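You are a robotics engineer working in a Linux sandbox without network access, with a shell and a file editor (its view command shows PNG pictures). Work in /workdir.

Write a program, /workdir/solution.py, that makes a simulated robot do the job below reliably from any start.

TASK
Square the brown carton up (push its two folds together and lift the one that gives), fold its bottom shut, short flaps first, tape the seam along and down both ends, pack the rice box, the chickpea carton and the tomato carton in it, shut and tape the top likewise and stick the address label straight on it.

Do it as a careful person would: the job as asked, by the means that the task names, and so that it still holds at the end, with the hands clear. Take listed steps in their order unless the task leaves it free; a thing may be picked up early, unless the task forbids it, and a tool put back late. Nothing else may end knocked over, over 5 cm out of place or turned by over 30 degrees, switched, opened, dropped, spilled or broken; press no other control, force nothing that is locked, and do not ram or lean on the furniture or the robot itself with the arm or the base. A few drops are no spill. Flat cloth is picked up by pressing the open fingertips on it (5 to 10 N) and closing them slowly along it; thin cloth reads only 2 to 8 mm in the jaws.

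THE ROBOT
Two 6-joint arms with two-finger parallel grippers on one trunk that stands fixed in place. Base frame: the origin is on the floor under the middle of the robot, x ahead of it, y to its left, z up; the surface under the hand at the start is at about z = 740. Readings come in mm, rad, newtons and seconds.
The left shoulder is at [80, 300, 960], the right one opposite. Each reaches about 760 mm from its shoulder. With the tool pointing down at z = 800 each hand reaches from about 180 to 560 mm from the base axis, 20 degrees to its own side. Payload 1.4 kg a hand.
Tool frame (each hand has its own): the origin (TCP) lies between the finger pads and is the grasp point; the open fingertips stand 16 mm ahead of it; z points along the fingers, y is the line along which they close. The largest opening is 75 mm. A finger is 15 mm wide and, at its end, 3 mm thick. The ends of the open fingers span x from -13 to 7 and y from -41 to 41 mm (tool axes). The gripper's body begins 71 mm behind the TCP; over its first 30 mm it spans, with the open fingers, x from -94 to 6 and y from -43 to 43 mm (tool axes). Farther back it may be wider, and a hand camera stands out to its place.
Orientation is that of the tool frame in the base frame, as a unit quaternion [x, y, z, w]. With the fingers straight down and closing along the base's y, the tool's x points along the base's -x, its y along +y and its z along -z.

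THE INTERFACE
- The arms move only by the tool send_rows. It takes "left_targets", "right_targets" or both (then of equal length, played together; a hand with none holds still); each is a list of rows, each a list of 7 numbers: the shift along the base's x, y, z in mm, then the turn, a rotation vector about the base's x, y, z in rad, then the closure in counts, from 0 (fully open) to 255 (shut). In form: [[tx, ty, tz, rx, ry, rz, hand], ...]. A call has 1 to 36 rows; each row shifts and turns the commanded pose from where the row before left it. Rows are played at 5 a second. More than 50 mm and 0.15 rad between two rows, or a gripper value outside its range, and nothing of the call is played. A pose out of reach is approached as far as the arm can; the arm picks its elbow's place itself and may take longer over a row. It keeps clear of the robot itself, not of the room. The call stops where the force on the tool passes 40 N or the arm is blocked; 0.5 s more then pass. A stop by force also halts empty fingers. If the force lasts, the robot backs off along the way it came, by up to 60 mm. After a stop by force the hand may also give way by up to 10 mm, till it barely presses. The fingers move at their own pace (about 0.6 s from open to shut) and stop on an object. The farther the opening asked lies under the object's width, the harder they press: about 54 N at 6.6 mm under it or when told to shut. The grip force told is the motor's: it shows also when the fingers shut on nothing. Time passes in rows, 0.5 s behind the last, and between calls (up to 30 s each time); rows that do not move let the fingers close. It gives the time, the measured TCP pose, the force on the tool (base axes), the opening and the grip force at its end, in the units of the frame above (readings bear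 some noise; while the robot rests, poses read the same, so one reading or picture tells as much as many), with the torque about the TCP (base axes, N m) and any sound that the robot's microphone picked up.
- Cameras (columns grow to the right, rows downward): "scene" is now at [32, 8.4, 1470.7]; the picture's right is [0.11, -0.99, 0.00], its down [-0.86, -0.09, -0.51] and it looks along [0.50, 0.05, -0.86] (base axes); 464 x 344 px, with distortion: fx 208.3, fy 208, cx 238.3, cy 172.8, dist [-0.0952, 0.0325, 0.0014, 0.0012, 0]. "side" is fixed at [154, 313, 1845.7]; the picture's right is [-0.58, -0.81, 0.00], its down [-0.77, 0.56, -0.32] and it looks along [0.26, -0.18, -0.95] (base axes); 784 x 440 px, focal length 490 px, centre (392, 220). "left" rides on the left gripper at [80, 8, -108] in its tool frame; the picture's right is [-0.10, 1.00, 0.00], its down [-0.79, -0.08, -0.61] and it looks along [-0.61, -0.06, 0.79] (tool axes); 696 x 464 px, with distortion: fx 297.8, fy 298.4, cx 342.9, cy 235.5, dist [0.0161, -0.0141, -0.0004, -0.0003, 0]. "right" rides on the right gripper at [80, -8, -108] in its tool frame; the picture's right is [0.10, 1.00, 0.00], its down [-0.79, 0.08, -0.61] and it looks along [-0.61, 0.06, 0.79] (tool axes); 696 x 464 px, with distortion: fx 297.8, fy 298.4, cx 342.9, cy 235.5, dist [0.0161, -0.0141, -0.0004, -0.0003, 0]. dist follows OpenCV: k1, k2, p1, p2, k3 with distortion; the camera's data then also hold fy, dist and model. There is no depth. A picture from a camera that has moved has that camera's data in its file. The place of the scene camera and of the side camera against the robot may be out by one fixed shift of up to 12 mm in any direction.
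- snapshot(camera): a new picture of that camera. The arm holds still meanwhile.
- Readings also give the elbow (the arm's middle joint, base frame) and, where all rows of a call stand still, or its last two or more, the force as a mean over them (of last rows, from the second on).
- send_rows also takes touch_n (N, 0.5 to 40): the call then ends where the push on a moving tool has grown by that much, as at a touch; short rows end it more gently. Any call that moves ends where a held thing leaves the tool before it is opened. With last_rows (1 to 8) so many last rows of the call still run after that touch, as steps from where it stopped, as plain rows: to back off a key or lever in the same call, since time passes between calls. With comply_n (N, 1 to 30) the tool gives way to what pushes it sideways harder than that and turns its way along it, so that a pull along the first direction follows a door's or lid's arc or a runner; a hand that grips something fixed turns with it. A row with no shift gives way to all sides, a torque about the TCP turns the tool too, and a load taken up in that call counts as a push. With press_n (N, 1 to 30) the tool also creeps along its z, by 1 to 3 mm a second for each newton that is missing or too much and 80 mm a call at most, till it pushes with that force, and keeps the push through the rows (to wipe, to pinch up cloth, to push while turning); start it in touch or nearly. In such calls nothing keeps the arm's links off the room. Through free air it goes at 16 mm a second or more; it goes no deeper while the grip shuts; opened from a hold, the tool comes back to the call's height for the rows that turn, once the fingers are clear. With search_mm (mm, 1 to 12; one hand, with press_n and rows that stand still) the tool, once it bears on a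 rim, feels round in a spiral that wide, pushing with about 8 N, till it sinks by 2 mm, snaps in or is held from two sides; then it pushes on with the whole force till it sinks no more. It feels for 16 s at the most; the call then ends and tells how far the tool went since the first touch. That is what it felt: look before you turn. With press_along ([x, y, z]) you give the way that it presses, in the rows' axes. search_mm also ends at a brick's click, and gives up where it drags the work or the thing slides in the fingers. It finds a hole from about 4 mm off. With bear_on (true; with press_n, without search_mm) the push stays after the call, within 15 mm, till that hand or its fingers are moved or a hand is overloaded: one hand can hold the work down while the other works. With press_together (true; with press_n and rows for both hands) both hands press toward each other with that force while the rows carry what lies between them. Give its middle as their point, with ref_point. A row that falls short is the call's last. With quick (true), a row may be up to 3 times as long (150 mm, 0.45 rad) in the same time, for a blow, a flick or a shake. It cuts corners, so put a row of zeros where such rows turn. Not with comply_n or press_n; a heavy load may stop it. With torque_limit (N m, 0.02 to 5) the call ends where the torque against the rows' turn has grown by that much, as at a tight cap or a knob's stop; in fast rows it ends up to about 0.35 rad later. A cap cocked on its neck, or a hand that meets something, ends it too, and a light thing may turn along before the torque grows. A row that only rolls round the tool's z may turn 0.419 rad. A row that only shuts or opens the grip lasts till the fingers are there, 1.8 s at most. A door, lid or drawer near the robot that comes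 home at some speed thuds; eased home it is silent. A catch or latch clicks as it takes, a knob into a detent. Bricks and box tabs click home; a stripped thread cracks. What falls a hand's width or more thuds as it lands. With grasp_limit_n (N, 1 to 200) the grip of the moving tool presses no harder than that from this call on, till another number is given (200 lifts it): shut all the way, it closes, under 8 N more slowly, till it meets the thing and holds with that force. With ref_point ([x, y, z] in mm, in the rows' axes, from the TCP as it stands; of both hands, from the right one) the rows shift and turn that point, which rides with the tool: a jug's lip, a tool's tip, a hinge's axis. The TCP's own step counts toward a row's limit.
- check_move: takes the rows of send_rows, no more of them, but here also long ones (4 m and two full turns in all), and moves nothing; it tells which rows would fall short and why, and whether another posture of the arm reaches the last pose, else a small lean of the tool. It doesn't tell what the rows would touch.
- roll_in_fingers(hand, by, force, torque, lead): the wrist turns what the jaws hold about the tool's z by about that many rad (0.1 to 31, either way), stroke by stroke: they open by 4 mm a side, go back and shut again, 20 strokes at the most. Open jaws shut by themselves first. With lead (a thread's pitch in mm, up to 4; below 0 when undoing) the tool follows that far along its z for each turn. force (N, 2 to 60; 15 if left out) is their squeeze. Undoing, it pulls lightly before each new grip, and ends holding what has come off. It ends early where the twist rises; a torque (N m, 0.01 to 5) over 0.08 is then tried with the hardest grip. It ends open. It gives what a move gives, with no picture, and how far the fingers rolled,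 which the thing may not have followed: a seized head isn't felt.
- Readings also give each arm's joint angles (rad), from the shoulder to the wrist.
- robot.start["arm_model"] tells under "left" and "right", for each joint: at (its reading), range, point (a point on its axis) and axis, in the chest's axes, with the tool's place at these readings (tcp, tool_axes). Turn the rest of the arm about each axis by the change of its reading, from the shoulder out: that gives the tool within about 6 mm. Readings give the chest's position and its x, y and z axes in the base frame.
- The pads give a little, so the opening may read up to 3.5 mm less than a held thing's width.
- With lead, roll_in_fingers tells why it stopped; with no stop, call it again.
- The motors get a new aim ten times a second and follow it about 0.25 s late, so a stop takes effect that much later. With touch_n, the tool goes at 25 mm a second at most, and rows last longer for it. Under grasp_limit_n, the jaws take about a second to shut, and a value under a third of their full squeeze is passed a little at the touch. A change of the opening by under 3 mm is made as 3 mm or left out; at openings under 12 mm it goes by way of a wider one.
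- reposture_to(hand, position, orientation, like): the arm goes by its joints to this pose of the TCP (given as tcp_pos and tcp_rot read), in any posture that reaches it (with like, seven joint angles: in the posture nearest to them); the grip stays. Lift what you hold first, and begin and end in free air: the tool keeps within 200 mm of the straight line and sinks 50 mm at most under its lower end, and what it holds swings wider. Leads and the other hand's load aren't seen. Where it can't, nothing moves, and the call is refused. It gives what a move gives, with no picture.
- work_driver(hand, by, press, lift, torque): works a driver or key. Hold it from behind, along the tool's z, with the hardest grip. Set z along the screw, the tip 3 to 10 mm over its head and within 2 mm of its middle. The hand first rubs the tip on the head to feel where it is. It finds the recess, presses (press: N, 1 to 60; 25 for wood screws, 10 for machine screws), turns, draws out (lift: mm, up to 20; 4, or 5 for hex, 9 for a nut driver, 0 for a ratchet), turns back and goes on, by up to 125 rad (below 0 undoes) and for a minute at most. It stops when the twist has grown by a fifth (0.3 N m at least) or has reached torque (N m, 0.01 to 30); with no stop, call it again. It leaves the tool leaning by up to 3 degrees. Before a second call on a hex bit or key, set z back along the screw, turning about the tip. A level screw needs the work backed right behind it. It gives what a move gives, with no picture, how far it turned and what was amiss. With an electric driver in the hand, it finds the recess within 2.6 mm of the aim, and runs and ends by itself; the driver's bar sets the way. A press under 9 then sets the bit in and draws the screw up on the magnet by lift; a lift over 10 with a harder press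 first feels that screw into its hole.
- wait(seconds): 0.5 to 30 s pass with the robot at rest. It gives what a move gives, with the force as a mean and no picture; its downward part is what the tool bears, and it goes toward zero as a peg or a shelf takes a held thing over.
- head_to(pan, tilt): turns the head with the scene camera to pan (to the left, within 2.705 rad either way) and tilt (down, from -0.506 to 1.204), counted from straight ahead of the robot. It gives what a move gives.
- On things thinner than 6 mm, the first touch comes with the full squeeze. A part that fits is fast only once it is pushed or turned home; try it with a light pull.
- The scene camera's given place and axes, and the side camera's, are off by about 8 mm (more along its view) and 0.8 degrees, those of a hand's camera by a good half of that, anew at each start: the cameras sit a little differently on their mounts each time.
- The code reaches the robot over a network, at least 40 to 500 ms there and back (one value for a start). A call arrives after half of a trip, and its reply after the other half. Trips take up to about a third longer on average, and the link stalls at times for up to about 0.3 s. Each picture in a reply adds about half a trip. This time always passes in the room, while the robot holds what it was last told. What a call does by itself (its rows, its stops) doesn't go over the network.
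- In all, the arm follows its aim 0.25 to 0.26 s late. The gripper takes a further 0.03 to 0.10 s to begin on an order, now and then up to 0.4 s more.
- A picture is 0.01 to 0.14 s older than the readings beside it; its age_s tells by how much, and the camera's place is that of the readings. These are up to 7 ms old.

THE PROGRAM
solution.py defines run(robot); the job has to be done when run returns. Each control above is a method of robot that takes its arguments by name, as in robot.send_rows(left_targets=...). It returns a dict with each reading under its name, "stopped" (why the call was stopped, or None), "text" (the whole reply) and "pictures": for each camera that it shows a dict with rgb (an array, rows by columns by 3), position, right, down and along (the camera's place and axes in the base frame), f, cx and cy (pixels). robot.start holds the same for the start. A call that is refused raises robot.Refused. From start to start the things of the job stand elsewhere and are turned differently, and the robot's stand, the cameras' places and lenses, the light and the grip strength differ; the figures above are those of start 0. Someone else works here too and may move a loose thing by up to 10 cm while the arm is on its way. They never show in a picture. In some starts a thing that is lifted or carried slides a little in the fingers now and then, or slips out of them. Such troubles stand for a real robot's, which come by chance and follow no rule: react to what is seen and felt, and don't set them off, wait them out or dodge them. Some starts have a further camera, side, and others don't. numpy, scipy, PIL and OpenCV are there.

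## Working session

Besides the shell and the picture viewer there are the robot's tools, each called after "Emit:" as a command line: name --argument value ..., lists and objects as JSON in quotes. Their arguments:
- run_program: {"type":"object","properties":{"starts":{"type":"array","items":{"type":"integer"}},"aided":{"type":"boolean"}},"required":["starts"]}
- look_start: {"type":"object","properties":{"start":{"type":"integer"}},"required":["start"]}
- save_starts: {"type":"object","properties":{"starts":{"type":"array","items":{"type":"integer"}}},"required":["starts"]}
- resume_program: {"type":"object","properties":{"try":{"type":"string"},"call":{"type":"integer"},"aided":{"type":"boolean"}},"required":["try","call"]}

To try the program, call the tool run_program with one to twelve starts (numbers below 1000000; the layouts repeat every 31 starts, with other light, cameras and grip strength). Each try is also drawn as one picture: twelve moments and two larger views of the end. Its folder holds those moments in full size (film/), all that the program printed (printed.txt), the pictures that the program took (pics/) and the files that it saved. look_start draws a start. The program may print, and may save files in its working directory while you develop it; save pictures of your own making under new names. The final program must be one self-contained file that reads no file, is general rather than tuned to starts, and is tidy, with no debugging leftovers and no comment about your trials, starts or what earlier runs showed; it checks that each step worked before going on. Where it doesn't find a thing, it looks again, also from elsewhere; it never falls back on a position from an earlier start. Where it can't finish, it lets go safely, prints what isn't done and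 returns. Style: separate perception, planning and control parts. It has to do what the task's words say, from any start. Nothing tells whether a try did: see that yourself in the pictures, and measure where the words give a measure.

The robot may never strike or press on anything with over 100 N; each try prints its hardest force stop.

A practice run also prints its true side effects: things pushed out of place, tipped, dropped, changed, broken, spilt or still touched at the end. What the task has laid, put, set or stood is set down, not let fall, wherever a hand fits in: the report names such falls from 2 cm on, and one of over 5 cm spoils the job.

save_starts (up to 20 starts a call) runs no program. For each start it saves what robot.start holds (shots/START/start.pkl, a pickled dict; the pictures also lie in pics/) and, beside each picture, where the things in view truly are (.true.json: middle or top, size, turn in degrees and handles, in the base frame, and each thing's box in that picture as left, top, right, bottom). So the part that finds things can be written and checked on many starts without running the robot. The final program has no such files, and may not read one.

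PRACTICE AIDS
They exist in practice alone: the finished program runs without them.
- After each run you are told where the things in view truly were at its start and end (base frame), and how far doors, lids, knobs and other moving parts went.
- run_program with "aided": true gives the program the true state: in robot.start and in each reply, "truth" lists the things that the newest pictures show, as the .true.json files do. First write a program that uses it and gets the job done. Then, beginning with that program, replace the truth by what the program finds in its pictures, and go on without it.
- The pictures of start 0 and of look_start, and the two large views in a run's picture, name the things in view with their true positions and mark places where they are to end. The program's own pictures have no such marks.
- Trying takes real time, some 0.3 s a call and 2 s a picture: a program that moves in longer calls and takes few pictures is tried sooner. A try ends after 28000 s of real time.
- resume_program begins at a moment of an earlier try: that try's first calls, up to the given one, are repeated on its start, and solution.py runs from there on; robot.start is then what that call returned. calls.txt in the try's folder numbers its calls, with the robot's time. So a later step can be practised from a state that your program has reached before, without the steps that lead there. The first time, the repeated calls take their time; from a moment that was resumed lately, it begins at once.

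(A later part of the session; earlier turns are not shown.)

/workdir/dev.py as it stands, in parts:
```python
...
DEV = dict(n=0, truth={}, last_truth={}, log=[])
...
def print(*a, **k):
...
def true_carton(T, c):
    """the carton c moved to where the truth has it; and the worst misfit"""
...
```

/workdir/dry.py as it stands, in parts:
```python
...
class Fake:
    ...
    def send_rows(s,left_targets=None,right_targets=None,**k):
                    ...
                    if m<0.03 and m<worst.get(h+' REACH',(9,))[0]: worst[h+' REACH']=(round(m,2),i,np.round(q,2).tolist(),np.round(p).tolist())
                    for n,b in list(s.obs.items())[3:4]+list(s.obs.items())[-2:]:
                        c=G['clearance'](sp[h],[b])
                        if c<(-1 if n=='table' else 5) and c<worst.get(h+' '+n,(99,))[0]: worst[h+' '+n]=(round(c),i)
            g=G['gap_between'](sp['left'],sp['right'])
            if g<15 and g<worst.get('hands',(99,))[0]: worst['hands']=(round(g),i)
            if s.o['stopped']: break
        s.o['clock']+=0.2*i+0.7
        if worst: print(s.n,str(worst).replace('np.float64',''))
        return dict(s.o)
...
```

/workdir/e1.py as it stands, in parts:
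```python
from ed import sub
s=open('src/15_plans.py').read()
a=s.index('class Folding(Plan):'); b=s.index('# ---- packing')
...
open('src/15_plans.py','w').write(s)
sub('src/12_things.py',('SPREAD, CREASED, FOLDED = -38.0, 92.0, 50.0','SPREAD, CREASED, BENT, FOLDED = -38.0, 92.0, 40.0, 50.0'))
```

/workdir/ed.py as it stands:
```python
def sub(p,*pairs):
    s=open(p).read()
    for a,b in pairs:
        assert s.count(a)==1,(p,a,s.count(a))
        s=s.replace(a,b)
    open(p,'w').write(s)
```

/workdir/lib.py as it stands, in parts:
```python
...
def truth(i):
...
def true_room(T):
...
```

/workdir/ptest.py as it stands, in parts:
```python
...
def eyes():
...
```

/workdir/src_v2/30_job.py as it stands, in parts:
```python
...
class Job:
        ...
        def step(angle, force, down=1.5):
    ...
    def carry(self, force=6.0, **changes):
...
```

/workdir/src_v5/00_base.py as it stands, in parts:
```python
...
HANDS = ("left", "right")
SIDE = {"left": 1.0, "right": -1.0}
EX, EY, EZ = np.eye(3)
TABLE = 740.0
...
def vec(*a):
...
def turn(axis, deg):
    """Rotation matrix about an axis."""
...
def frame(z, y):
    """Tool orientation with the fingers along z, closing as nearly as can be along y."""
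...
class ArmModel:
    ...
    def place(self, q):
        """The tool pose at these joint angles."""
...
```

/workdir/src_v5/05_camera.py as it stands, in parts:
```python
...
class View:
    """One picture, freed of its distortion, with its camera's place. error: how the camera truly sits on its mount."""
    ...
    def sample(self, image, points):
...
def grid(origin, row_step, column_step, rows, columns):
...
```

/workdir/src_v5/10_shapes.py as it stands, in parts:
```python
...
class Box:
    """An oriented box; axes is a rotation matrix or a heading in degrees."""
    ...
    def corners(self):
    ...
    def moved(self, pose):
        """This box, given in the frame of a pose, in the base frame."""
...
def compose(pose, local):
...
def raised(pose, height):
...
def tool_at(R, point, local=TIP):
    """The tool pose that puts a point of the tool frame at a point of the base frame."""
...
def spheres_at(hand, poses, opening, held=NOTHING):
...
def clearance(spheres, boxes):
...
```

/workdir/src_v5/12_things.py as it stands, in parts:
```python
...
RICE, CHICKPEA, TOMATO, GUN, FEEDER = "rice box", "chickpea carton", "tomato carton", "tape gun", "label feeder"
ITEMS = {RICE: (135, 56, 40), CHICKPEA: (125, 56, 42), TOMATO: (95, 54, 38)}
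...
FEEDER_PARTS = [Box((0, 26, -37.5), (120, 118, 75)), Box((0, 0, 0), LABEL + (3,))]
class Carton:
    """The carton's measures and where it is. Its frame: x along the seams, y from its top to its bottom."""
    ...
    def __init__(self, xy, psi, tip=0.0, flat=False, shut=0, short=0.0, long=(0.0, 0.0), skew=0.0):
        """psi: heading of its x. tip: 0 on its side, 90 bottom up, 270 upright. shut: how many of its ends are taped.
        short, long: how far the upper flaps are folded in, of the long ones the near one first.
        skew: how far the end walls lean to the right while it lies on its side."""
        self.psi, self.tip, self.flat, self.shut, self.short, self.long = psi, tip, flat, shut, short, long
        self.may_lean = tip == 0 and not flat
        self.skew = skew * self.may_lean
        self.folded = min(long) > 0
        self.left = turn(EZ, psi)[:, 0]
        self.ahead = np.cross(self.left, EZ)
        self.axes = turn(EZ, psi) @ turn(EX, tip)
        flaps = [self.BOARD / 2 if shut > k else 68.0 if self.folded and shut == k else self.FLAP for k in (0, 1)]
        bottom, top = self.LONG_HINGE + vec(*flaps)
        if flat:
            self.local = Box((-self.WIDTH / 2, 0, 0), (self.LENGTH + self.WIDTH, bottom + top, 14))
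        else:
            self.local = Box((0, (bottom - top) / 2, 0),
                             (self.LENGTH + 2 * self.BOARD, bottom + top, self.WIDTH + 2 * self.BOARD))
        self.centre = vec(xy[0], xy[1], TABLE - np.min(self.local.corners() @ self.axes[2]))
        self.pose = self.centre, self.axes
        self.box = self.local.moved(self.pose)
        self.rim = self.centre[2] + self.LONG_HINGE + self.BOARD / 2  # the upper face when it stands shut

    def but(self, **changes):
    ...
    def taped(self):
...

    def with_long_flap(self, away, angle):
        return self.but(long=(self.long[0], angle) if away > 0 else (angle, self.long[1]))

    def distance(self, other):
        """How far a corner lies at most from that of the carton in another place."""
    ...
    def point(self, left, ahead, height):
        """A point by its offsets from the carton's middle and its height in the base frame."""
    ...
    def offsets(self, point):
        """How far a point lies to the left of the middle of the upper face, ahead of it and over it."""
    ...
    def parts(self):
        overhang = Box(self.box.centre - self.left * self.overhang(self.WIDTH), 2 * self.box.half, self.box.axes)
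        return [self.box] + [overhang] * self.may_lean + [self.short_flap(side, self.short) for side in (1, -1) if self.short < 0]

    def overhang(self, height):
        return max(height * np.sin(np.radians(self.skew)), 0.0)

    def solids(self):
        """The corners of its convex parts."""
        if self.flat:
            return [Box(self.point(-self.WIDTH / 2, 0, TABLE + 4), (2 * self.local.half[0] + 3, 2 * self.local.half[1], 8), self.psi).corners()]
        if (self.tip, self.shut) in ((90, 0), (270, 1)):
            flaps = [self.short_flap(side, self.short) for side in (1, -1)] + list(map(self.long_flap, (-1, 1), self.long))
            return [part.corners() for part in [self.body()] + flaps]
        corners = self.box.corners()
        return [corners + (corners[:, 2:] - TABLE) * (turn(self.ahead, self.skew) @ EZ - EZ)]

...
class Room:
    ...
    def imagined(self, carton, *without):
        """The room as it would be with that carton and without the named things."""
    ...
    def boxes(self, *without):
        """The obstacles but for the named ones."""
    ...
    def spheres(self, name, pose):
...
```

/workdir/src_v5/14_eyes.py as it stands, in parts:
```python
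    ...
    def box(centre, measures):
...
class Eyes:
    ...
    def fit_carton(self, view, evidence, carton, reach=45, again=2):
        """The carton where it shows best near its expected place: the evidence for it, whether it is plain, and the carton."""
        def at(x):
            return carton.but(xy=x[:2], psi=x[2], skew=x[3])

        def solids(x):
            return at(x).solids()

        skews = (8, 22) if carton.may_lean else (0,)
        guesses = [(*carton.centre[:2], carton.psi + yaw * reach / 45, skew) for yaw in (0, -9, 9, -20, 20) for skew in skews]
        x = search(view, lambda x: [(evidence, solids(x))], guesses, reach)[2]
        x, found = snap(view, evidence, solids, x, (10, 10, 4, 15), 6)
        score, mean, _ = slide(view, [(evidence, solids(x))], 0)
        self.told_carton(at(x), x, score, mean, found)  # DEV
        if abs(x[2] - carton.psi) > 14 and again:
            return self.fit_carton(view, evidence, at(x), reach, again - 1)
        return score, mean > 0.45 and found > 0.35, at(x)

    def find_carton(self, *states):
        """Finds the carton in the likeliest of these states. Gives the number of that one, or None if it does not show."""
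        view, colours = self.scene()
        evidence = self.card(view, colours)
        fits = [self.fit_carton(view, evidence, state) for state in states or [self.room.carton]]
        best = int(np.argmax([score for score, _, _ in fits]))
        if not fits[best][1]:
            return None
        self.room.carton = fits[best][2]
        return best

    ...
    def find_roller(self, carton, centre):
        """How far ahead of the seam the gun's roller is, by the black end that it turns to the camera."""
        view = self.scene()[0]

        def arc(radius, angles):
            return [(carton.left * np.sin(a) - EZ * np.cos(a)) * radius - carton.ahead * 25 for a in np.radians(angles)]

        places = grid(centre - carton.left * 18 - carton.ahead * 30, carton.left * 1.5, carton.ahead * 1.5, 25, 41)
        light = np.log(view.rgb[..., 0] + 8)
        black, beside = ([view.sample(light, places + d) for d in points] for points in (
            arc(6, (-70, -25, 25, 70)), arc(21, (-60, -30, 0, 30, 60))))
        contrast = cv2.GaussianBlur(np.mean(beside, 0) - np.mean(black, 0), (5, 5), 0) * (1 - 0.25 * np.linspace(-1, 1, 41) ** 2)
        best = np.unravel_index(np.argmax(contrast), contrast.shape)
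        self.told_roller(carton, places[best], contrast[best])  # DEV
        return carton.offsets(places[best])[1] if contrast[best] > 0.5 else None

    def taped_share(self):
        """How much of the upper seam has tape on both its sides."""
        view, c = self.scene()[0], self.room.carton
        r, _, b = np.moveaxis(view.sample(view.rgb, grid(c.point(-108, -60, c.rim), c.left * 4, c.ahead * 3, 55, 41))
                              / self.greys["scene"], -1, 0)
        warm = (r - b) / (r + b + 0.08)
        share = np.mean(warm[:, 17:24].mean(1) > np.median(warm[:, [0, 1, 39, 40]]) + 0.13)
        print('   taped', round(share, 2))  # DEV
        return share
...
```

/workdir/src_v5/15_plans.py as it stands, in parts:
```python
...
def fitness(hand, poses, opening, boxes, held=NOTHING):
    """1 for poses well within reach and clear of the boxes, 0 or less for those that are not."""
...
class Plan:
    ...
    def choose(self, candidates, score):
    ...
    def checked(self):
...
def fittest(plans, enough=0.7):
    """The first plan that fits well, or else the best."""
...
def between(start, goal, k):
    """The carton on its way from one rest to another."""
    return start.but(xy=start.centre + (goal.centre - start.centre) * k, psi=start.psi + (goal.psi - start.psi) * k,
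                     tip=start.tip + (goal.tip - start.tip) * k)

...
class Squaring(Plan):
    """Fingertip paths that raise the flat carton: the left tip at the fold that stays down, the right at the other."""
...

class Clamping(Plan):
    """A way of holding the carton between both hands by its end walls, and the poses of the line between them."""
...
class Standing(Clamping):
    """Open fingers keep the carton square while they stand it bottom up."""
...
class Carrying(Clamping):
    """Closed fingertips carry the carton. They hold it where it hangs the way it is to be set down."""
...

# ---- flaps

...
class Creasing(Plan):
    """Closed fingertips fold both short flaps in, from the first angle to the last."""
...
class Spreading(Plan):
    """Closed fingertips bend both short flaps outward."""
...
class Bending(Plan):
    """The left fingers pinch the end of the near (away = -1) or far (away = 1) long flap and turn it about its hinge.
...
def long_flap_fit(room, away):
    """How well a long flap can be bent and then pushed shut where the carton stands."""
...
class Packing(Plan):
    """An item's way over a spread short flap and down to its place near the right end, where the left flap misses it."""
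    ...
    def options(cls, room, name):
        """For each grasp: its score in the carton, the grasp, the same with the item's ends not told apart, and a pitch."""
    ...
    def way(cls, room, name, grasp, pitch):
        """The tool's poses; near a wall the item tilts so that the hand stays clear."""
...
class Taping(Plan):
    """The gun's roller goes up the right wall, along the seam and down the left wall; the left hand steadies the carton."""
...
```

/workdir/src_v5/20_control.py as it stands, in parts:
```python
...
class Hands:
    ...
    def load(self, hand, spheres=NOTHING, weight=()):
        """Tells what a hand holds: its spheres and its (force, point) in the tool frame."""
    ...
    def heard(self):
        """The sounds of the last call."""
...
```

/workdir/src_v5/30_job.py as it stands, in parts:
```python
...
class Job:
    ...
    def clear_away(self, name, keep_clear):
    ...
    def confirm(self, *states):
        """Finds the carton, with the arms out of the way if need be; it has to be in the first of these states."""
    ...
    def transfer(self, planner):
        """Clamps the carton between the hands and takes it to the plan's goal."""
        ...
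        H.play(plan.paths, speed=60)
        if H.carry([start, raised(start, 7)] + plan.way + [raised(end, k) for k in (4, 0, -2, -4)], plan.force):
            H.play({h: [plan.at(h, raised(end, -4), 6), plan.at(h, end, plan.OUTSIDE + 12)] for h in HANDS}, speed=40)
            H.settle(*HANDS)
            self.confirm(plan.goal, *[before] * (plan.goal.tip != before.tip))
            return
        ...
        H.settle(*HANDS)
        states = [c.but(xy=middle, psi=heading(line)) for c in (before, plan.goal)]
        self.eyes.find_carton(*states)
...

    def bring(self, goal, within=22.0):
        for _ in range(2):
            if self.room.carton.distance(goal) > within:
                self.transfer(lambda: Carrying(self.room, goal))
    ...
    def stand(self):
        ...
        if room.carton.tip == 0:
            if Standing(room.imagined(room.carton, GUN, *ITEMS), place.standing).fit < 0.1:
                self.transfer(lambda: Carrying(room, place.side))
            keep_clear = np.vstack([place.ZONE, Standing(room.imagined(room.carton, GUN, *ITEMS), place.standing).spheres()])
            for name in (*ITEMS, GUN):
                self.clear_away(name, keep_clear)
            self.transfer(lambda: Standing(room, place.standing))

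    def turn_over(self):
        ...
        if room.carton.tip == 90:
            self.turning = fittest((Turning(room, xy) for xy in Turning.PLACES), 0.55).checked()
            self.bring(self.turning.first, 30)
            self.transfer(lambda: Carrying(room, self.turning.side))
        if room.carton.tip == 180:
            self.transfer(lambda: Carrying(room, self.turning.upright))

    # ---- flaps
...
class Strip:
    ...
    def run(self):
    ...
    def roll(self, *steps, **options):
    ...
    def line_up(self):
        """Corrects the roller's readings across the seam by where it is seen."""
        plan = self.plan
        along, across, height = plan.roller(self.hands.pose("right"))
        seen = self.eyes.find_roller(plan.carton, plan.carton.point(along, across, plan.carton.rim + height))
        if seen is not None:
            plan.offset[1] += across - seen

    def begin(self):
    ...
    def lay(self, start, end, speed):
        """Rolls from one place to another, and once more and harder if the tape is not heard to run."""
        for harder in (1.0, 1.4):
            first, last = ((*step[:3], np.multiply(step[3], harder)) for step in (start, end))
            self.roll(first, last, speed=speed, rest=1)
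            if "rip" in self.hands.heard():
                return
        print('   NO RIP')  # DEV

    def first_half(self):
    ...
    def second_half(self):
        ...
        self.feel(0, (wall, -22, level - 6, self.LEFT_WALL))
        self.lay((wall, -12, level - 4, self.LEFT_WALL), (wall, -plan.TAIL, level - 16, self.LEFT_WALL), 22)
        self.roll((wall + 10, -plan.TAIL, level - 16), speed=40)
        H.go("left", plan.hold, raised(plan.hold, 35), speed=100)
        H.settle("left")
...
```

View /workdir/v/a.png

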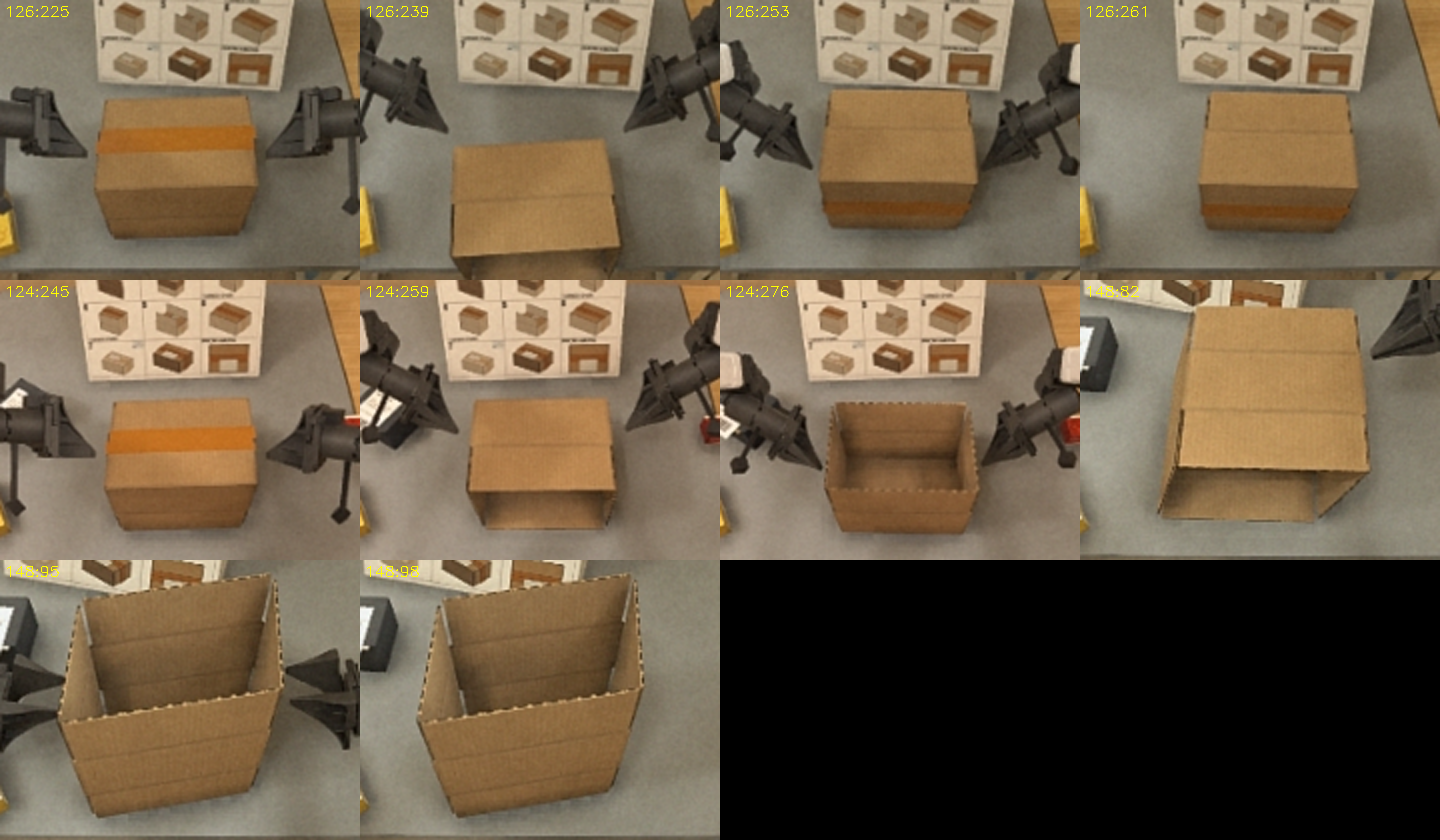

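```bash
cd /workdir; cat plib.py | head -60; ls runs | tail -30 | tr '\n' ' '
```

```text
from lib import *
exec(open('/workdir/dev.py').read().split("LOCAL = ")[1].split("EDGES =")[0].join(["LOCAL = ",""]))
def arms(read):
    out=[]
    for h in HANDS:
        q=np.array(read[h+'_joint angles'])
        pose=np.array(read[h+'_tcp_pos']),Rot.from_quat(read[h+'_tcp_rot']).as_matrix()
        s=spheres_at(h,[pose],read[h+'_opening'])[0]
        out+=[s,[np.append(ARM[h].base+EZ*z,55) for z in (-40,20,70)]]
    return np.vstack(out)
def all_starts():
    return sorted(int(os.path.basename(d)) for d in glob.glob('/workdir/shots/*'))
def show(ims,cols,out='/workdir/v/a.png',scale=1):
    h=max(i.shape[0] for i in ims); w=max(i.shape[1] for i in ims); rows=(len(ims)+cols-1)//cols
    M=np.zeros((rows*h,cols*w,3),np.uint8)
    for k,i in enumerate(ims):
        if i.ndim==2: i=np.dstack([np.clip(128+127*i,0,255)]*3)
        M[k//cols*h:k//cols*h+i.shape[0],k%cols*w:k%cols*w+i.shape[1]]=np.clip(i,0,255)[:,:,::-1]
    cv2.imwrite(out,cv2.resize(M,None,fx=scale,fy=scale,interpolation=cv2.INTER_AREA))
def draw(view,solids,im=None,col=(0,255,0)):
    im=view.rgb.copy() if im is None else im
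    w,n=outline(view,solids)
    for p in view.project(w@np.vstack(solids)):
        u,v=np.round(p).astype(int)
        if 0<=u<im.shape[1] and 0<=v<im.shape[0]: im[v,u]=col
    return im
058_start111 060_start124 060_start126 060_start129 060_start133 060_start144 060_start148 061_start126 062_start126 063_start124 063_start126 063_start129 063_start133 063_start144 063_start148 064_start133 065_start133 066_start133 067_start133 068_start124 068_start126 068_start129 068_start133 068_start144 068_start148 069_start124 069_start126 069_start133 069_start148 070_start133 
```

```bash
cd /workdir; cat lib.py; cat > t66.py <<'E'
from lib import *
exec(open('/workdir/dev.py').read().split("LOCAL = ")[1].split("EDGES =")[0].join(["LOCAL = ",""]))
np.set_printoptions(precision=2,suppress=True,linewidth=200)
def state_of(T,shut):
    best=None
    for tip in (0,90,180,270,360):
        if (tip==360)!=(shut==1 and tip%360==0): continue
        c,miss=true_carton(T,Carton((450,0),90,tip=tip,shut=shut))
        if c is not None and 30<c.psi<150 and (best is None or miss<best[1]): best=c,miss
    return best
def cues(view,c,grey):
    lo,hi=c.box.corners()[:,2].max(),0
    depth=np.ptp(c.box.corners()@c.ahead); mid=c.box.centre*vec(1,1,0)
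    def s(p): return view.sample(view.rgb,p)/grey
    top=s(grid(mid+EZ*lo-c.left*80-c.ahead*(depth/2-12),c.left*8,c.ahead*(depth-24)/30,21,31))
    near=s(grid(mid+EZ*(lo-12)-c.left*80-c.ahead*depth/2,c.left*8,-EZ*(lo-TABLE-24)/30,21,31))
    out=[]
    for f in (top,near):
        r,b=f[...,0],f[...,2]; w=np.median((r-b)/(r+b+0.08),0)
        out+=[np.median(r[:,:10]),np.median(r[:,20:]),w[12:19].mean()-np.median(np.r_[w[:6],w[25:]])]
    return np.array(out)
for d in sorted(glob.glob('runs/06[089]*')):
    S=sorted(glob.glob(d+'/state*.pkl'))
    st=pickle.load(open(S[-1],'rb')); ey=st['eyes']
    if 'scene' not in ey['mounts']: continue
    last=None
    for f in sorted(glob.glob(d+'/p*_scene.pkl')):
        D=pickle.load(open(f,'rb')); rc=D['room']['carton']
        if not rc or not D['truth']: continue
        view=View(D['pic'],1.0,ey['mounts']['scene']); g=ey['greys']['scene']
        if rc['flat']:
            if last is None:
                c=Carton(rc['centre'],rc['psi'],flat=True); print(d[-12:],'flat',np.median(view.sample(view.rgb,grid(c.point(-250,-100,745),c.left*10,c.ahead*10,34,21))[...,0]/g[0]).round(2)); last='f'
            continue
        if rc['short'] or max(rc['long']): continue
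        b=state_of(D['truth'],rc['shut'])
        if not b or b[1]>45: continue
        key=(b[0].tip,b[0].shut,round(b[0].centre[1]/60))
        if key!=last: print('   ',f[-13:-10],key,b[0].centre[:2].round(),cues(view,b[0],g))
        last=key
E
python3 t66.py
```

```text
import glob,pickle,json,sys,os
for f in sorted(glob.glob('/workdir/src/*.py')): exec(compile(open(f).read(),f,'exec'))
from tools_mont import mont
np.set_printoptions(precision=1,suppress=True,linewidth=200)
def start(i): return pickle.load(open(f'/workdir/shots/{i}/start.pkl','rb'))
def truth(i):
    T={}
    for f in glob.glob(f'/workdir/shots/{i}/pics/*.true.json'):
        for t in json.load(open(f))['things']: T[t['name']]=t
    return T
def rundir(run): return sorted(glob.glob('/workdir/runs/*'))[-1] if run=='last' else glob.glob('/workdir/runs/%s*'%run)[0]
def pic(run,n): return pickle.load(open(glob.glob(rundir(run)+'/p%03d_*.pkl'%n)[0],'rb'))
def plots(series,cols=3,w=330,h=230,out='/workdir/v/a.png'):
    """series: list of (title, [(x,y),...])"""
    rows=(len(series)+cols-1)//cols; im=np.full((rows*h,cols*w,3),255,np.uint8)
    C=[(200,0,0),(0,0,220),(0,150,0),(0,140,220),(150,0,150),(0,0,0)]
    for k,(t,xs) in enumerate(series):
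        X=np.concatenate([x for x,y in xs]);Y=np.concatenate([y for x,y in xs]); x0,x1,y0,y1=X.min(),X.max()+1e-9,Y.min(),Y.max()+1e-9
        ox,oy=(k%cols)*w,(k//cols)*h
        P=lambda x,y:(int(ox+10+(x-x0)/(x1-x0)*(w-20)),int(oy+h-10-(y-y0)/(y1-y0)*(h-35)))
        cv2.rectangle(im,P(x0,y0),P(x1,y1),(180,180,180))
        if x0<0<x1: cv2.line(im,P(0,y0),P(0,y1),(200,200,200))
        if y0<0<y1: cv2.line(im,P(x0,0),P(x1,0),(200,200,200))
        for j,(x,y) in enumerate(xs):
            for u,v in zip(x,y): cv2.circle(im,P(u,v),2,C[j%6],-1)
        cv2.putText(im,'%s x[%.3g,%.3g] y[%.3g,%.3g]'%(t,x0,x1,y0,y1),(ox+5,oy+15),0,0.42,(0,0,0))
    cv2.imwrite(out,im)
def true_room(T):
    room=Room()
    for n in ITEMS:
        room.poses[n]=(np.array(T[n]['centre']),turn(EZ,T[n]['yaw']))
    if 'red tape gun' in T: room.poses[GUN]=(np.array(T['red tape gun']['centre']),turn(EZ,T['red tape gun']['yaw']))
    l=T['address label']; Rl=turn(EZ,l['yaw']); room.poses[FEEDER]=(np.array(l['centre']),Rl)
    room.carton=Carton(T['brown carton']['centre'],T['brown carton']['yaw']+180,flat=True)
    room.edge=min(room.parts(n)[0].moved(room.poses[n]).corners()[:,0].min() for n in ITEMS)
    return room
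060_start124 flat 1.09
    069 (0, 0, 0) [381.  13.] [1.18 1.18 0.   0.82 0.99 0.01]
    085 (0, 0, 1) [376.  36.] [ 1.19  1.2  -0.    0.87  1.02  0.  ]
060_start126 flat 1.14
    079 (0, 0, 0) [465.   6.] [1.21 1.2  0.01 0.63 0.93 0.  ]
    086 (90, 0, 0) [438.  -1.] [0.67 0.9  0.01 0.88 0.79 0.01]
    146 (90, 1, -2) [ 463. -107.] [ 0.56  0.83 -0.1   1.72  1.48 -0.02]
060_start129 flat 1.11
    069 (0, 0, 0) [464.  -7.] [ 1.2   1.17  0.01  0.65  0.95 -0.02]
    075 (0, 0, 1) [470.  38.] [ 1.21  1.17  0.    1.2   0.9  -0.02]
    087 (90, 0, 0) [431.   0.] [ 0.69  0.86 -0.    0.93  0.82  0.  ]
    147 (90, 1, 1) [440.  77.] [ 0.79  0.53 -0.12  0.78  0.67  0.  ]
    149 (90, 1, 2) [440. 123.] [ 0.53  0.48 -0.    0.38  0.57  0.08]
    151 (90, 1, 3) [442. 169.] [ 0.7   0.53  0.    0.58  0.55 -0.  ]
    153 (90, 1, 4) [497. 211.] [ 0.74  0.46 -0.11  0.57  0.51  0.13]
060_start133 flat 1.19
    069 (0, 0, 0) [480.  -2.] [ 1.26  1.26  0.    0.53  0.91 -0.02]
060_start144 flat 1.11
    087 (0, 0, 0) [475. -19.] [ 1.19  1.17  0.    0.65  0.9  -0.02]
    094 (90, 0, 0) [443.  -2.] [ 0.65  0.87 -0.    0.87  0.75  0.  ]
    154 (90, 1, 1) [438.  68.] [0.73 0.57 0.06 0.72 0.65 0.01]
    156 (90, 1, 2) [429. 130.] [ 0.58  0.61 -0.03  0.69  0.62  0.02]
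    158 (90, 1, 3) [391. 189.] [0.44 0.56 0.01 0.68 0.49 0.15]
    160 (90, 1, 4) [391. 211.] [ 0.66  0.46  0.13  0.68  0.47 -0.05]
060_start148 flat 1.21
    111 (0, 0, 0) [466.   7.] [ 1.29  1.24  0.    0.74  1.04 -0.01]
    117 (0, 0, 2) [452.  92.] [1.27 1.08 0.14 1.28 0.92 0.02]
068_start124 flat 1.09
    092 (0, 0, 0) [384.   1.] [1.2  1.19 0.   0.88 0.97 0.  ]
    105 (90, 0, 0) [378.  -1.] [0.63 0.9  0.01 0.89 0.8  0.01]
    266 (90, 1, -2) [ 465. -102.] [1.24 1.17 0.01 0.84 0.72 0.  ]
068_start126 flat 1.14
    068 (0, 0, 0) [472.   3.] [ 1.21  1.2   0.    0.7   0.95 -0.01]
    081 (90, 0, 0) [438.  -0.] [ 0.7   0.9  -0.01  0.88  0.77  0.  ]
068_start129 flat 1.12
    082 (0, 0, 0) [465.  -5.] [ 1.21  1.18  0.    0.63  0.99 -0.01]
    095 (90, 0, 0) [436.   0.] [ 0.69  0.89 -0.01  0.9   0.8  -0.  ]
068_start133 flat 1.19
    068 (0, 0, 0) [477.   1.] [ 1.26  1.27  0.    0.56  0.92 -0.01]
    095 (0, 0, 1) [419.  36.] [1.25 1.29 0.   0.62 0.73 0.01]
068_start144 flat 1.11
    082 (0, 0, 0) [483. -22.] [ 1.18  1.18  0.01  0.6   0.91 -0.01]
    095 (90, 0, 0) [437.  -2.] [0.66 0.87 0.   0.86 0.74 0.  ]
068_start148 flat 1.21
    092 (0, 0, 0) [464.  -3.] [ 1.29  1.26  0.    0.75  1.05 -0.  ]
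    105 (90, 0, 0) [427.  -8.] [0.72 0.96 0.01 0.96 0.84 0.01]
069_start124 flat 1.09
    082 (0, 0, 0) [382.  -1.] [1.19 1.19 0.   0.89 0.96 0.01]
    095 (90, 0, 0) [378.  -1.] [0.62 0.9  0.01 0.89 0.8  0.01]
    201 (90, 1, -2) [ 440. -113.] [ 0.98  0.88 -0.11  1.56  1.53 -0.01]
    237 (90, 1, -3) [ 444. -152.] [1.22 1.15 0.33 0.76 0.68 0.  ]
    245 (90, 1, 0) [392.  -1.] [1.2  1.19 0.32 0.81 0.75 0.  ]
    259 (180, 1, 0) [440.  -3.] [ 1.16  1.13  0.    0.69  0.96 -0.  ]
    276 (270, 1, 0) [383.  -0.] [0.71 0.87 0.03 0.85 0.74 0.  ]
069_start126 flat 1.14
    068 (0, 0, 0) [473.   2.] [ 1.21  1.2   0.    0.7   0.96 -0.01]
    081 (90, 0, 0) [438.  -1.] [0.68 0.9  0.   0.88 0.78 0.  ]
    185 (90, 1, -2) [ 474. -107.] [ 1.05  0.86 -0.03  1.72  1.46  0.01]
    225 (90, 1, 0) [429.  -1.] [ 1.19  1.21  0.32  0.83  0.75 -0.01]
    239 (180, 1, 0) [381.   4.] [ 1.28  1.17 -0.    0.75  0.93  0.01]
    253 (360, 1, 0) [410.   0.] [1.21 1.23 0.   0.78 0.72 0.22]
    265 (360, 1, -1) [403. -32.] [ 1.14  1.23 -0.01  0.76  0.73  0.21]
    273 (360, 1, 0) [377.  -1.] [ 1.13  1.23 -0.01  0.78  0.74  0.21]
    291 (360, 1, 1) [367.  44.] [ 1.25  1.26 -0.    0.8   0.66  0.22]
069_start133 flat 1.19
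    068 (0, 0, 0) [478.   0.] [ 1.26  1.27  0.    0.54  0.92 -0.01]
    135 (0, 0, 1) [424.  48.] [ 1.25  1.29 -0.    0.89  0.77 -0.01]
    162 (90, 0, 0) [419.  -0.] [0.56 0.81 0.01 0.78 0.72 0.01]
069_start148 flat 1.21
    082 (0, 0, 0) [473.  -7.] [ 1.29  1.25  0.    0.69  1.03 -0.  ]
    095 (90, 0, 0) [417.  -9.] [0.69 0.95 0.   0.96 0.84 0.01]
    109 (90, 0, 1) [444.  35.] [0.64 0.94 0.   0.92 0.79 0.14]
```

```bash
cd /workdir; cat > p1.py <<'E'
from ed import sub
import re
P='src/15_plans.py'; t=open(P).read()
a=t.index('class Clamping(Plan):'); b=t.index('# ---- flaps')
t=t[:a]+'''class Carrying(Plan):
    """Closed fingertips clamp the carton by its end walls, at a spot (y, z) from which it hangs as it is to be set down.
    To give it a quarter turn they take that spot through marks: the share of the travel, the height and the hands' turn."""
    OUTSIDE, LIFT = 26.0, 14.0
    SPOTS = {0: (0, 30), 90: (16, 0), 180: (-13, -30), 270: (-10, 0), 360: (-13, 30)}
    TUMBLES = {(0, 90): ((36, -3), [(0.4, 130, 5), (0.8, 165, 20), (1, 185, 38), (1, 208, 52), (1, 208, 78), (1, 208, 78)]),
               (90, 180): ((0, -62), [(0, 165, 20), (0.1, 218, 55), (0.45, 203, 55), (0.8, 190, 55), (1.2, 176, 55)]),
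               (180, 270): ((-36, 30), [(1, 100, 35), (1, 126, 60), (1, 126, 60)]),
               (360, 270): ((-36, -30), [(1, 100, -35), (1, 126, -60), (1, 126, -60)])}

    def __init__(self, room, goal):
        start, boxes, self.tools = room.carton, room.boxes("carton"), {}
        self.goal, self.overhang = goal, start.overhang(150)
        self.force = 6.0 if all(name in room.poses for name in ITEMS) else 10.0
        self.follow(start, goal, *self.TUMBLES.get((start.tip, goal.tip), (self.SPOTS[start.tip], None)))
        for hand in HANDS:
            def score(choice):
                lean, swing = choice
                self.tools[hand] = turn(EZ, swing) @ turn(EX, -lean) @ frame(-EZ - EX * SIDE[hand] * np.tan(np.radians(50)), EX)
                return fitness(hand, self.sweep(hand), 0, boxes) - abs(lean - 30) / 1000 - abs(swing) / 200

            swings = (0, -20, 20) if abs(start.psi - goal.psi) > 20 else (0,)
            score(self.choose(itertools.product(range(-20, 110, 10), swings), score))
        self.paths = {hand: [self.at(hand, self.ends[0], gap) for gap in (self.gap(hand) + 12, 8)] for hand in HANDS}

    def follow(self, start, goal, spot, marks):
        """The poses of the line between the hands: at rest at both ends, and on the way."""
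        first, last = (c.centre + c.axes @ vec(0, *spot) - EZ * TABLE for c in (start, goal))

        def pose(share, height, angle):
            return (vec(*(first + (last - first) * share)[:2], TABLE + height),
                    turn(EZ, start.psi + (goal.psi - start.psi) * min(share, 1)) @ turn(EX, angle))

        marks = marks or [(share, first[2] + self.LIFT, 0) for share in (0, 1)]
        marks = np.array([(0, first[2], 0), *marks, (1, last[2], marks[-1][2])])
        rows = np.abs(np.diff(marks, axis=0)) * vec(start.distance(start.but(xy=start.centre + last - first, psi=goal.psi)), 1, 2.3)
        counts = [int(np.ceil(row.max() / 14)) or 6 for row in rows]
        self.ends = pose(*marks[0]), pose(*marks[-1])
        self.way = [pose(*mark) for a, b, n in zip(marks, marks[1:], counts) for mark in np.linspace(a, b, n + 1)[1:]][:-1]

    def at(self, hand, pose, outside=0.0):
        return compose(pose, tool_at(self.tools[hand], EX * SIDE[hand] * (Carton.END + outside)))

    def gap(self, hand):
        return self.OUTSIDE + self.overhang * (hand == "right")

    def sweep(self, hand):
        return [self.at(hand, pose) for pose in self.way[::3]] + \\
               [self.at(hand, self.ends[0], self.gap(hand)), self.at(hand, self.ends[1], self.OUTSIDE)]


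class Workplace(Plan):
    """A place where the flat carton can be squared and stood up, and the spheres that have to be free for that."""
    PLACES = [((x, y), psi) for y, psi in ((0, 90), (25, 95), (55, 100), (-20, 90)) for x in (472, 455, 440, 420, 400, 380)]
    ZONE = Box((480, -70, TABLE + 22), (300, 540, 44)).spheres()  # stays free for the squared carton

    def __init__(self, room, xy, psi):
        side = self.side = Carton(xy, psi, skew=18)
        self.flat = side.but(xy=side.centre - side.left * Squaring.OUTSIDE, flat=True)
        self.standing = Carton((min(xy[0], max(435, room.edge + 92)), xy[1]), psi, tip=90)
        room = room.imagined(room.carton, GUN, *ITEMS)
        plans = Squaring(room.imagined(self.flat)), Carrying(room.imagined(side), self.standing)
        lane = np.vstack([between(room.carton, self.flat, k).box.spheres() for k in (0, 0.5, 1)])
        feeder = [part.moved(room.poses[FEEDER]) for part in FEEDER_PARTS]
        self.fit = min(plans[0].fit, plans[1].fit, Creasing(room.imagined(self.standing), (-22, 90, 170)).fit,
                       clearance(lane, feeder) / 15 + 0.5, (xy[0] - room.edge - 70) / 20)
        sweeps = [spheres_at(hand, plan.sweep(hand), 0).reshape(-1, 4) for hand in HANDS for plan in plans]
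        self.keep_clear = np.vstack([self.ZONE, lane, np.vstack(sweeps) + vec(0, 0, 0, 10)])


class Turning(Plan):
    """Where the carton stands bottom up, lies on its side and stands upright when it is turned over in two quarters."""
    PLACES = [(x, y) for y in (0, -30, -60, -90) for x in (455, 475, 435, 495, 515, 535)]

    def __init__(self, room, xy):
        x, y = xy
        self.side = room.carton.but(xy=xy, psi=90, tip=180)
        self.first = self.side.but(xy=(max(x - 45, room.edge + 80), y), tip=90)
        self.upright = self.side.but(xy=(x - 15, y), tip=270)
        self.fit = (x - room.edge - 140) / 20
        for start, goal in ((self.first, self.side), (self.side, self.upright), (room.carton, self.first)):
            if self.fit > 0:
                self.fit = min(self.fit, Carrying(room.imagined(start), goal).fit)


'''+t[b:]
t=t.replace('''    """The carton on its way from one rest to another."""
    return start.but(xy=start.centre + (goal.centre - start.centre) * k, psi=start.psi + (goal.psi - start.psi) * k,
                     tip=start.tip + (goal.tip - start.tip) * k)''','''    """The carton on its way from one place to another."""
    return start.but(xy=start.centre + (goal.centre - start.centre) * k, psi=start.psi + (goal.psi - start.psi) * k)''')
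open(P,'w').write(t)
sub('src/12_things.py',
('''tip: 0 on its side, 90 bottom up, 270 upright. shut: how many of its ends are taped.''','''tip: 0, 180 or 360 on a side, 90 bottom up, 270 upright. shut: how many ends are taped.'''),
('''skew: how far the end walls lean to the right while it lies on its side."""''','''skew: how far the end walls are out of square, as they can be till a flap is folded."""'''),
('''self.may_lean = tip == 0 and not flat
        self.skew = skew * self.may_lean''','''self.limp = not (flat or shut or short)
        self.skew = skew * self.limp'''),
('''        return [self.box] + [overhang] * self.may_lean + ''','''        return [self.box] + [overhang] * (self.tip == 0) + '''),
('''        return max(height * np.sin(np.radians(self.skew)), 0.0)''','''        """How far it leans out to the right at a height, while it lies on its side."""
        return max(height * np.sin(np.radians(self.skew)), 0.0) * (self.tip == 0)'''),
('''        if (self.tip, self.shut) in ((90, 0), (270, 1)):
''','''        if self.open and not self.limp:
'''),
('''        corners = self.box.corners()
        return [corners + (corners[:, 2:] - TABLE) * (turn(self.ahead, self.skew) @ EZ - EZ)]''',
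'''        corners = self.local.corners()
        corners = corners + (corners[:, 2:] + self.local.half[2] * (self.tip == 0)) * (turn(EY, -self.skew) @ EZ - EZ)
        return [corners @ self.axes.T + self.centre]'''),
('''        self.folded = min(long) > 0
''','''        self.folded, self.open = min(long) > 0, (tip, shut) in ((90, 0), (270, 1))
'''),
('''    def with_long_flap(''','''    def other_ways_up(self):
        return [self.but(tip=tip) for tip in ((90, 180, 270, 360) if self.shut else (0, 90)) if tip != self.tip]

    def with_long_flap('''))
sub('src/14_eyes.py',
('''        skews = (8, 22) if carton.may_lean else (0,)''','''        skews = (0,) if not carton.limp else (8, 22) if carton.tip == 0 else (-12, 0, 12)'''),
('''    def find_carton(self, *states):''','''    def face(self, view, corner, along, across):
        """A strip of a face of the carton: how bright it is, and how much warmer its middle is than its sides."""
        r, _, b = np.moveaxis(view.sample(view.rgb, grid(corner, along / 54, across / 40, 55, 41)) / self.greys["scene"], -1, 0)
        warm = (r - b) / (r + b + 0.08)
        return np.median(r[:, :12]), warm[:, 17:24].mean(1) - np.median(warm[:, [0, 1, 39, 40]])

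    def right_way_up(self, view, c):
        """An open top is dark, and the tape shows on the face where it is."""
        if c.flat or c.short:
            return True
        depth, corner = np.ptp(c.box.corners() @ c.ahead), c.box.centre * vec(1, 1, 0) - c.left * 80 + EZ * c.box.corners()[:, 2].max()
        light, top = self.face(view, corner - c.ahead * 65, c.left * 160, c.ahead * 130)
        near = self.face(view, corner - c.ahead * depth / 2 - EZ * 25, c.left * 160, -EZ * 127)[1]
        print('     faces', c.tip, round(light, 2), round(np.median(top), 2), round(np.median(near), 2))  # DEV
        return (light < 0.96) == c.open and (np.median(near) > 0.11) == (c.tip == 360) and \\
            (np.median(top) > 0.13) == ((c.tip, c.shut) in ((90, 1), (270, 2)))

    def find_carton(self, *states):'''),
('''        best = int(np.argmax([score for score, _, _ in fits]))''','''        best = int(np.argmax([score * (1 + (len(fits) > 1 and self.right_way_up(view, carton))) for score, _, carton in fits]))'''),
('''        r, _, b = np.moveaxis(view.sample(view.rgb, grid(c.point(-108, -60, c.rim), c.left * 4, c.ahead * 3, 55, 41))
                              / self.greys["scene"], -1, 0)
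        warm = (r - b) / (r + b + 0.08)
        share = np.mean(warm[:, 17:24].mean(1) > np.median(warm[:, [0, 1, 39, 40]]) + 0.13)
''','''        share = np.mean(self.face(view, c.point(-108, -60, c.rim), c.left * 216, c.ahead * 120)[1] > 0.13)
'''),
('''        """How far ahead of the seam the gun's roller is, by the black end that it turns to the camera."""''','''        """How far along the seam and ahead of it the gun's roller is, by the black end that it turns to the camera."""'''),
('''        places = grid(centre - carton.left * 18 - carton.ahead * 30, carton.left * 1.5, carton.ahead * 1.5, 25, 41)''','''        places = grid(centre - carton.left * 24 - carton.ahead * 30, carton.left * 1.5, carton.ahead * 1.5, 33, 41)'''),
('''carton.offsets(places[best])[1] if''','''carton.offsets(places[best])[:2] if'''))
sub('src/30_job.py',
('''        if H.carry([start, raised(start, 7)] + plan.way + [raised(end, k) for k in (4, 0, -2, -4)], plan.force):''','''        tumbling = plan.goal.tip != before.tip
        if H.carry([start, raised(start, 5)] + plan.way + [raised(end, k) for k in (4, 0, -2, -4)], plan.force):'''),
('''self.confirm(plan.goal, *[before] * (plan.goal.tip != before.tip))''','''self.confirm(plan.goal, *plan.goal.other_ways_up() * tumbling)'''),
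('''for c in (before, plan.goal)]''','''for c in [before] + before.other_ways_up() * tumbling]'''),
('''            if Standing(room.imagined(room.carton, GUN, *ITEMS), place.standing).fit < 0.1:
                self.transfer(lambda: Carrying(room, place.side))
            keep_clear = np.vstack([place.ZONE, Standing(room.imagined(room.carton, GUN, *ITEMS), place.standing).spheres()])
            for name in (*ITEMS, GUN):
                self.clear_away(name, keep_clear)
            self.transfer(lambda: Standing(room, place.standing))
''','''            self.tumble(place.side, place.standing)
        if abs(room.carton.skew) > 9:
            self.transfer(lambda: Carrying(room, place.standing))

    def tumble(self, start, goal):
        """Gives the carton a quarter turn, from where it is if that is about the start."""
        room = self.room
        if room.carton.distance(start) > 70 or Carrying(room, goal).fit < 0.15:
            self.bring(start)
        self.transfer(lambda: Carrying(room, goal))
'''),
('''            self.turning = fittest((Turning(room, xy) for xy in Turning.PLACES), 0.55).checked()
            self.bring(self.turning.first, 30)
            self.transfer(lambda: Carrying(room, self.turning.side))
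        if room.carton.tip == 180:
            self.transfer(lambda: Carrying(room, self.turning.upright))
''','''            self.turning = fittest((Turning(room, xy) for xy in Turning.PLACES), 0.55).checked()
            self.tumble(self.turning.first, self.turning.side)
        if room.carton.tip != 270:
            self.tumble(self.turning.side.but(tip=room.carton.tip), self.turning.upright)
'''),
('''    def bring(self, goal, within=22.0):
        for _ in range(2):
            if self.room.carton.distance(goal) > within:''','''    def bring(self, goal):
        for _ in range(2):
            if self.room.carton.distance(goal) > 22:'''),
('''        """Corrects the roller's readings across the seam by where it is seen."""
        plan = self.plan
        along, across, height = plan.roller(self.hands.pose("right"))
        seen = self.eyes.find_roller(plan.carton, plan.carton.point(along, across, plan.carton.rim + height))
        if seen is not None:
            plan.offset[1] += across - seen
''','''        """Corrects the roller's readings by where it is seen."""
        plan = self.plan
        roller = plan.roller(self.hands.pose("right"))
        seen = self.eyes.find_roller(plan.carton, plan.carton.point(*roller + EZ * plan.carton.rim))
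        if seen is not None:
            plan.offset[:2] += roller[:2] - seen
'''))
E
python3 p1.py; grep -n "may_lean\|Standing\|Clamping" src/*.py dev.py; grep -h "ROLLER seen" runs/068*/log.txt runs/069*/log.txt | cut -c1-130
```

```text
     ROLLER seen [-214.6    5.7 -175.8] 0.5 true [-210.     8.2 -169.7] carton off [-5.3 -0.7] -1.0
     ROLLER seen [-175.8    1.1   -0.2] 0.87 true [-172.6    1.2    5.7] carton off [-5.2 -1.1] -1.0
     ROLLER seen [-215.5    4.1 -175.8] 0.86 true [-211.8    4.6 -171.9] carton off [-6.3 -1.6] 0.5
     ROLLER seen [-172.     0.     0.9] 1.04 true [-170.9   -0.6    2.7] carton off [-6.3 -1.6] 0.5
     ROLLER seen [-120.2    1.5   12. ] 1.08 true [-118.     4.5   13.2] carton off [-6.9 -4.8] 0.4
     ROLLER seen [-212.9   12.2 -175.8] 0.66 true [-213.4   11.1 -171.2] carton off [-3.1 -1.3] 0.6
     ROLLER seen [-165.2   -3.7    0.4] 1.08 true [-171.3    0.3   -1.7] carton off [-3.4 -2.4] 0.7
     ROLLER seen [-211.1    4.  -175.8] 0.42 true [-208.2    7.6 -170.8] carton off [-3.4 -0.8] -0.8
     ROLLER seen [-167.9    1.9   -0.4] 0.97 true [-167.7    2.5    2.7] carton off [-3.4 -0.9] -0.7
     ROLLER seen [-113.5   -0.7   12. ] 0.99 true [-117.1    4.    12.4] carton off [-3.4 -4. ] -1.0
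     ROLLER seen [-31.4   7.2  12. ] 1.19 true [-33.2   8.5  12.7] carton off [-3.4 -0.8] -0.8
     ROLLER seen [13.2  1.3 12. ] 1.21 true [13.1  0.8 12.2] carton off [-3.4 -0.9] -0.8
     ROLLER seen [70.1  1.5 12. ] 1.35 true [70.3 -0.8 10.9] carton off [-3.4 -0.9] -0.8
     ROLLER seen [123.9   1.2  12. ] 1.08 true [121.1   0.4  10.6] carton off [-0.4 -0.7] -0.8
     ROLLER seen [-195.5    6.3 -175.8] 0.71 true [-193.9    6.8 -175.3] carton off [-3.4 -4.3] 0.2
     ROLLER seen [-157.9   -2.9   -0.5] 0.97 true [-157.2   -4.4   -4.4] carton off [-3.   0.2] 0.2
     ROLLER seen [-115.8    7.8   12. ] 1.04 true [-114.3    3.3   12.6] carton off [-2.9  0.6] 0.2
     ROLLER seen [-44.9   3.8  12. ] 0.98 true [-41.2   5.5  12.1] carton off [-3.6 -4.2] 0.2
     ROLLER seen [ 5.4 -1.7 12. ] 1.2 true [ 8.  1. 12.] carton off [-3.6 -4.2] 0.2
     ROLLER seen [53.3 -0.3 12. ] 1.22 true [56.3  3.3 10.7] carton off [-3.1 -4.3] 0.1
     ROLLER seen [102.4  -0.1  12. ] 1.23 true [104.7   2.9  12.4] carton off [-3.1 -4.4] 0.0
```

```bash
cd /workdir; cat > p2.py <<'E'
from ed import sub
sub('src/30_job.py',
('''        """Rolls from one place to another, and once more and harder if the tape is not heard to run."""
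        for harder in (1.0, 1.4):
            first, last = ((*step[:3], np.multiply(step[3], harder)) for step in (start, end))
            self.roll(first, last, speed=speed, rest=1)
            if "rip" in self.hands.heard():
                return
        print('   NO RIP')  # DEV
''','''        """Rolls on to the end, and once more from the start and harder if the tape is not heard to run."""
        self.roll(end, speed=speed, rest=1)
        if "rip" not in self.hands.heard():
            print('   NO RIP')  # DEV
            self.roll(*[(*step[:3], np.multiply(step[3], 1.4)) for step in (start, end)], speed=speed, rest=1)
'''),
('''        self.lay((wall, -12, level - 4, self.LEFT_WALL), (wall, -plan.TAIL, level - 16, self.LEFT_WALL), 22)
''','''        self.lay((wall, -12, level - 4, self.LEFT_WALL), (wall, -plan.TAIL, level - 16, self.LEFT_WALL), 22)
        self.roll((wall, -plan.TAIL - np.clip(self.miss(wall, -plan.TAIL)[2], 0, 20), level - 16, self.LEFT_WALL), speed=22)
'''))
E
python3 p2.py; cat > t67.py <<'E'
from lib import *
import builtins
for i in (0,2,13,16):
    room=true_room(truth(i)); room.edge={0:235,2:284,13:378,16:228}[i]
    for n in ITEMS: room.poses.pop(n)
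    room.poses.pop(GUN,None)
    print('layout',i)
    for (xy,psi) in [((x,y),psi) for y,psi in ((0,90),(-40,90),(-40,95),(-80,95),(0,100)) for x in (420,450,480)]:
        if xy[0]<room.edge+65: continue
        c=Carton(xy,psi,tip=270,shut=1); r=room.imagined(c)
        b=Bending(r,-1); sp=r.imagined(c.but(short=c.SPREAD))
        print(xy,psi,'bend- %.2f'%b.fit,b.tilt,b.roll,'near %.2f far %.2f'%(long_flap_fit(r,-1),long_flap_fit(r,1)),'spread %.2f'%Spreading(r).fit,'pack',[round(max(o[0] for o in Packing.options(sp,n)),2) for n in ITEMS],'crease %.2f'%Creasing(sp,np.linspace(-65,85,9),28).fit, 'tape %.2f'%Taping(r).fit)
    if i==0: break
E
python3 t67.py | sed 's/np.float64//g'
```

```text
layout 0
(420, 0) 90 bend- -0.22 10 -1 near -0.22 far 0.91 spread 1.00 pack [1.0, 1.0, 1.0] crease 1.00 tape -3.84
(450, 0) 90 bend- -0.81 10 -1 near -0.81 far 0.67 spread 1.00 pack [(0.97), (0.89), (0.96)] crease 1.00 tape -4.30
(480, 0) 90 bend- -1.44 10 -1 near -1.44 far 0.26 spread 1.00 pack [(0.76), (0.51), (0.52)] crease 0.93 tape -4.83
(420, -40) 90 bend- 0.02 10 1 near 0.02 far 0.55 spread 1.00 pack [1.0, (0.89), 1.0] crease 1.00 tape -1.93
(450, -40) 90 bend- 0.02 10 1 near 0.02 far 0.31 spread 1.00 pack [(0.83), (0.58), (0.85)] crease 1.00 tape -2.42
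(480, -40) 90 bend- 0.04 10 1 near 0.04 far -0.09 spread 1.00 pack [(0.53), (-0.12), (0.48)] crease 1.00 tape -2.98
(420, -40) 95 bend- 0.34 10 1 near 0.34 far -0.10 spread 1.00 pack [1.0, (0.89), (0.88)] crease 0.45 tape -0.75
(450, -40) 95 bend- 0.29 10 1 near 0.29 far 0.27 spread 1.00 pack [(0.81), (0.59), (0.6)] crease 0.52 tape -1.19
(480, -40) 95 bend- 0.24 10 1 near 0.24 far 0.31 spread 1.00 pack [(0.53), (-0.12), (0.18)] crease 0.49 tape -1.70
(420, -80) 95 bend- 0.81 10 1 near 0.81 far -0.54 spread 1.00 pack [(0.8), (0.58), (0.84)] crease -0.41 tape 0.15
(450, -80) 95 bend- 0.72 10 1 near 0.72 far -0.06 spread 1.00 pack [(0.5), (-0.12), (0.58)] crease -0.29 tape 0.44
(480, -80) 95 bend- 0.64 10 1 near 0.64 far 0.33 spread 1.00 pack [(-0.19), (-0.83), (0.19)] crease -0.30 tape 0.16
(420, 0) 100 bend- 0.30 20 1 near 0.30 far -0.29 spread 1.00 pack [1.0, 1.0, (0.66)] crease 0.67 tape -1.47
(450, 0) 100 bend- 0.32 20 1 near 0.32 far -0.06 spread 1.00 pack [1.0, (0.96), (0.26)] crease 0.57 tape -1.83
(480, 0) 100 bend- 0.23 10 1 near 0.23 far 0.37 spread 1.00 pack [(0.87), (0.59), (-0.5)] crease -0.63 tape -2.26
```

```bash
cd /workdir; grep -B1 "share" runs/069_start124/log.txt | grep -v "^--" | tr '\n' ' '; python3 show.py 069_start124 4 0.5 $(grep -B1 "share" runs/069_start124/log.txt | grep picture | awk '{print $1}')
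```

```text
310 picture left    share rice box 0.066 329 picture left    share chickpea carton 0.1 345 picture right    share tomato carton 0.001 361 picture right    share tomato carton 0.002 380 picture right    share tomato carton 0.126 /workdir/runs/069_start124 5
```

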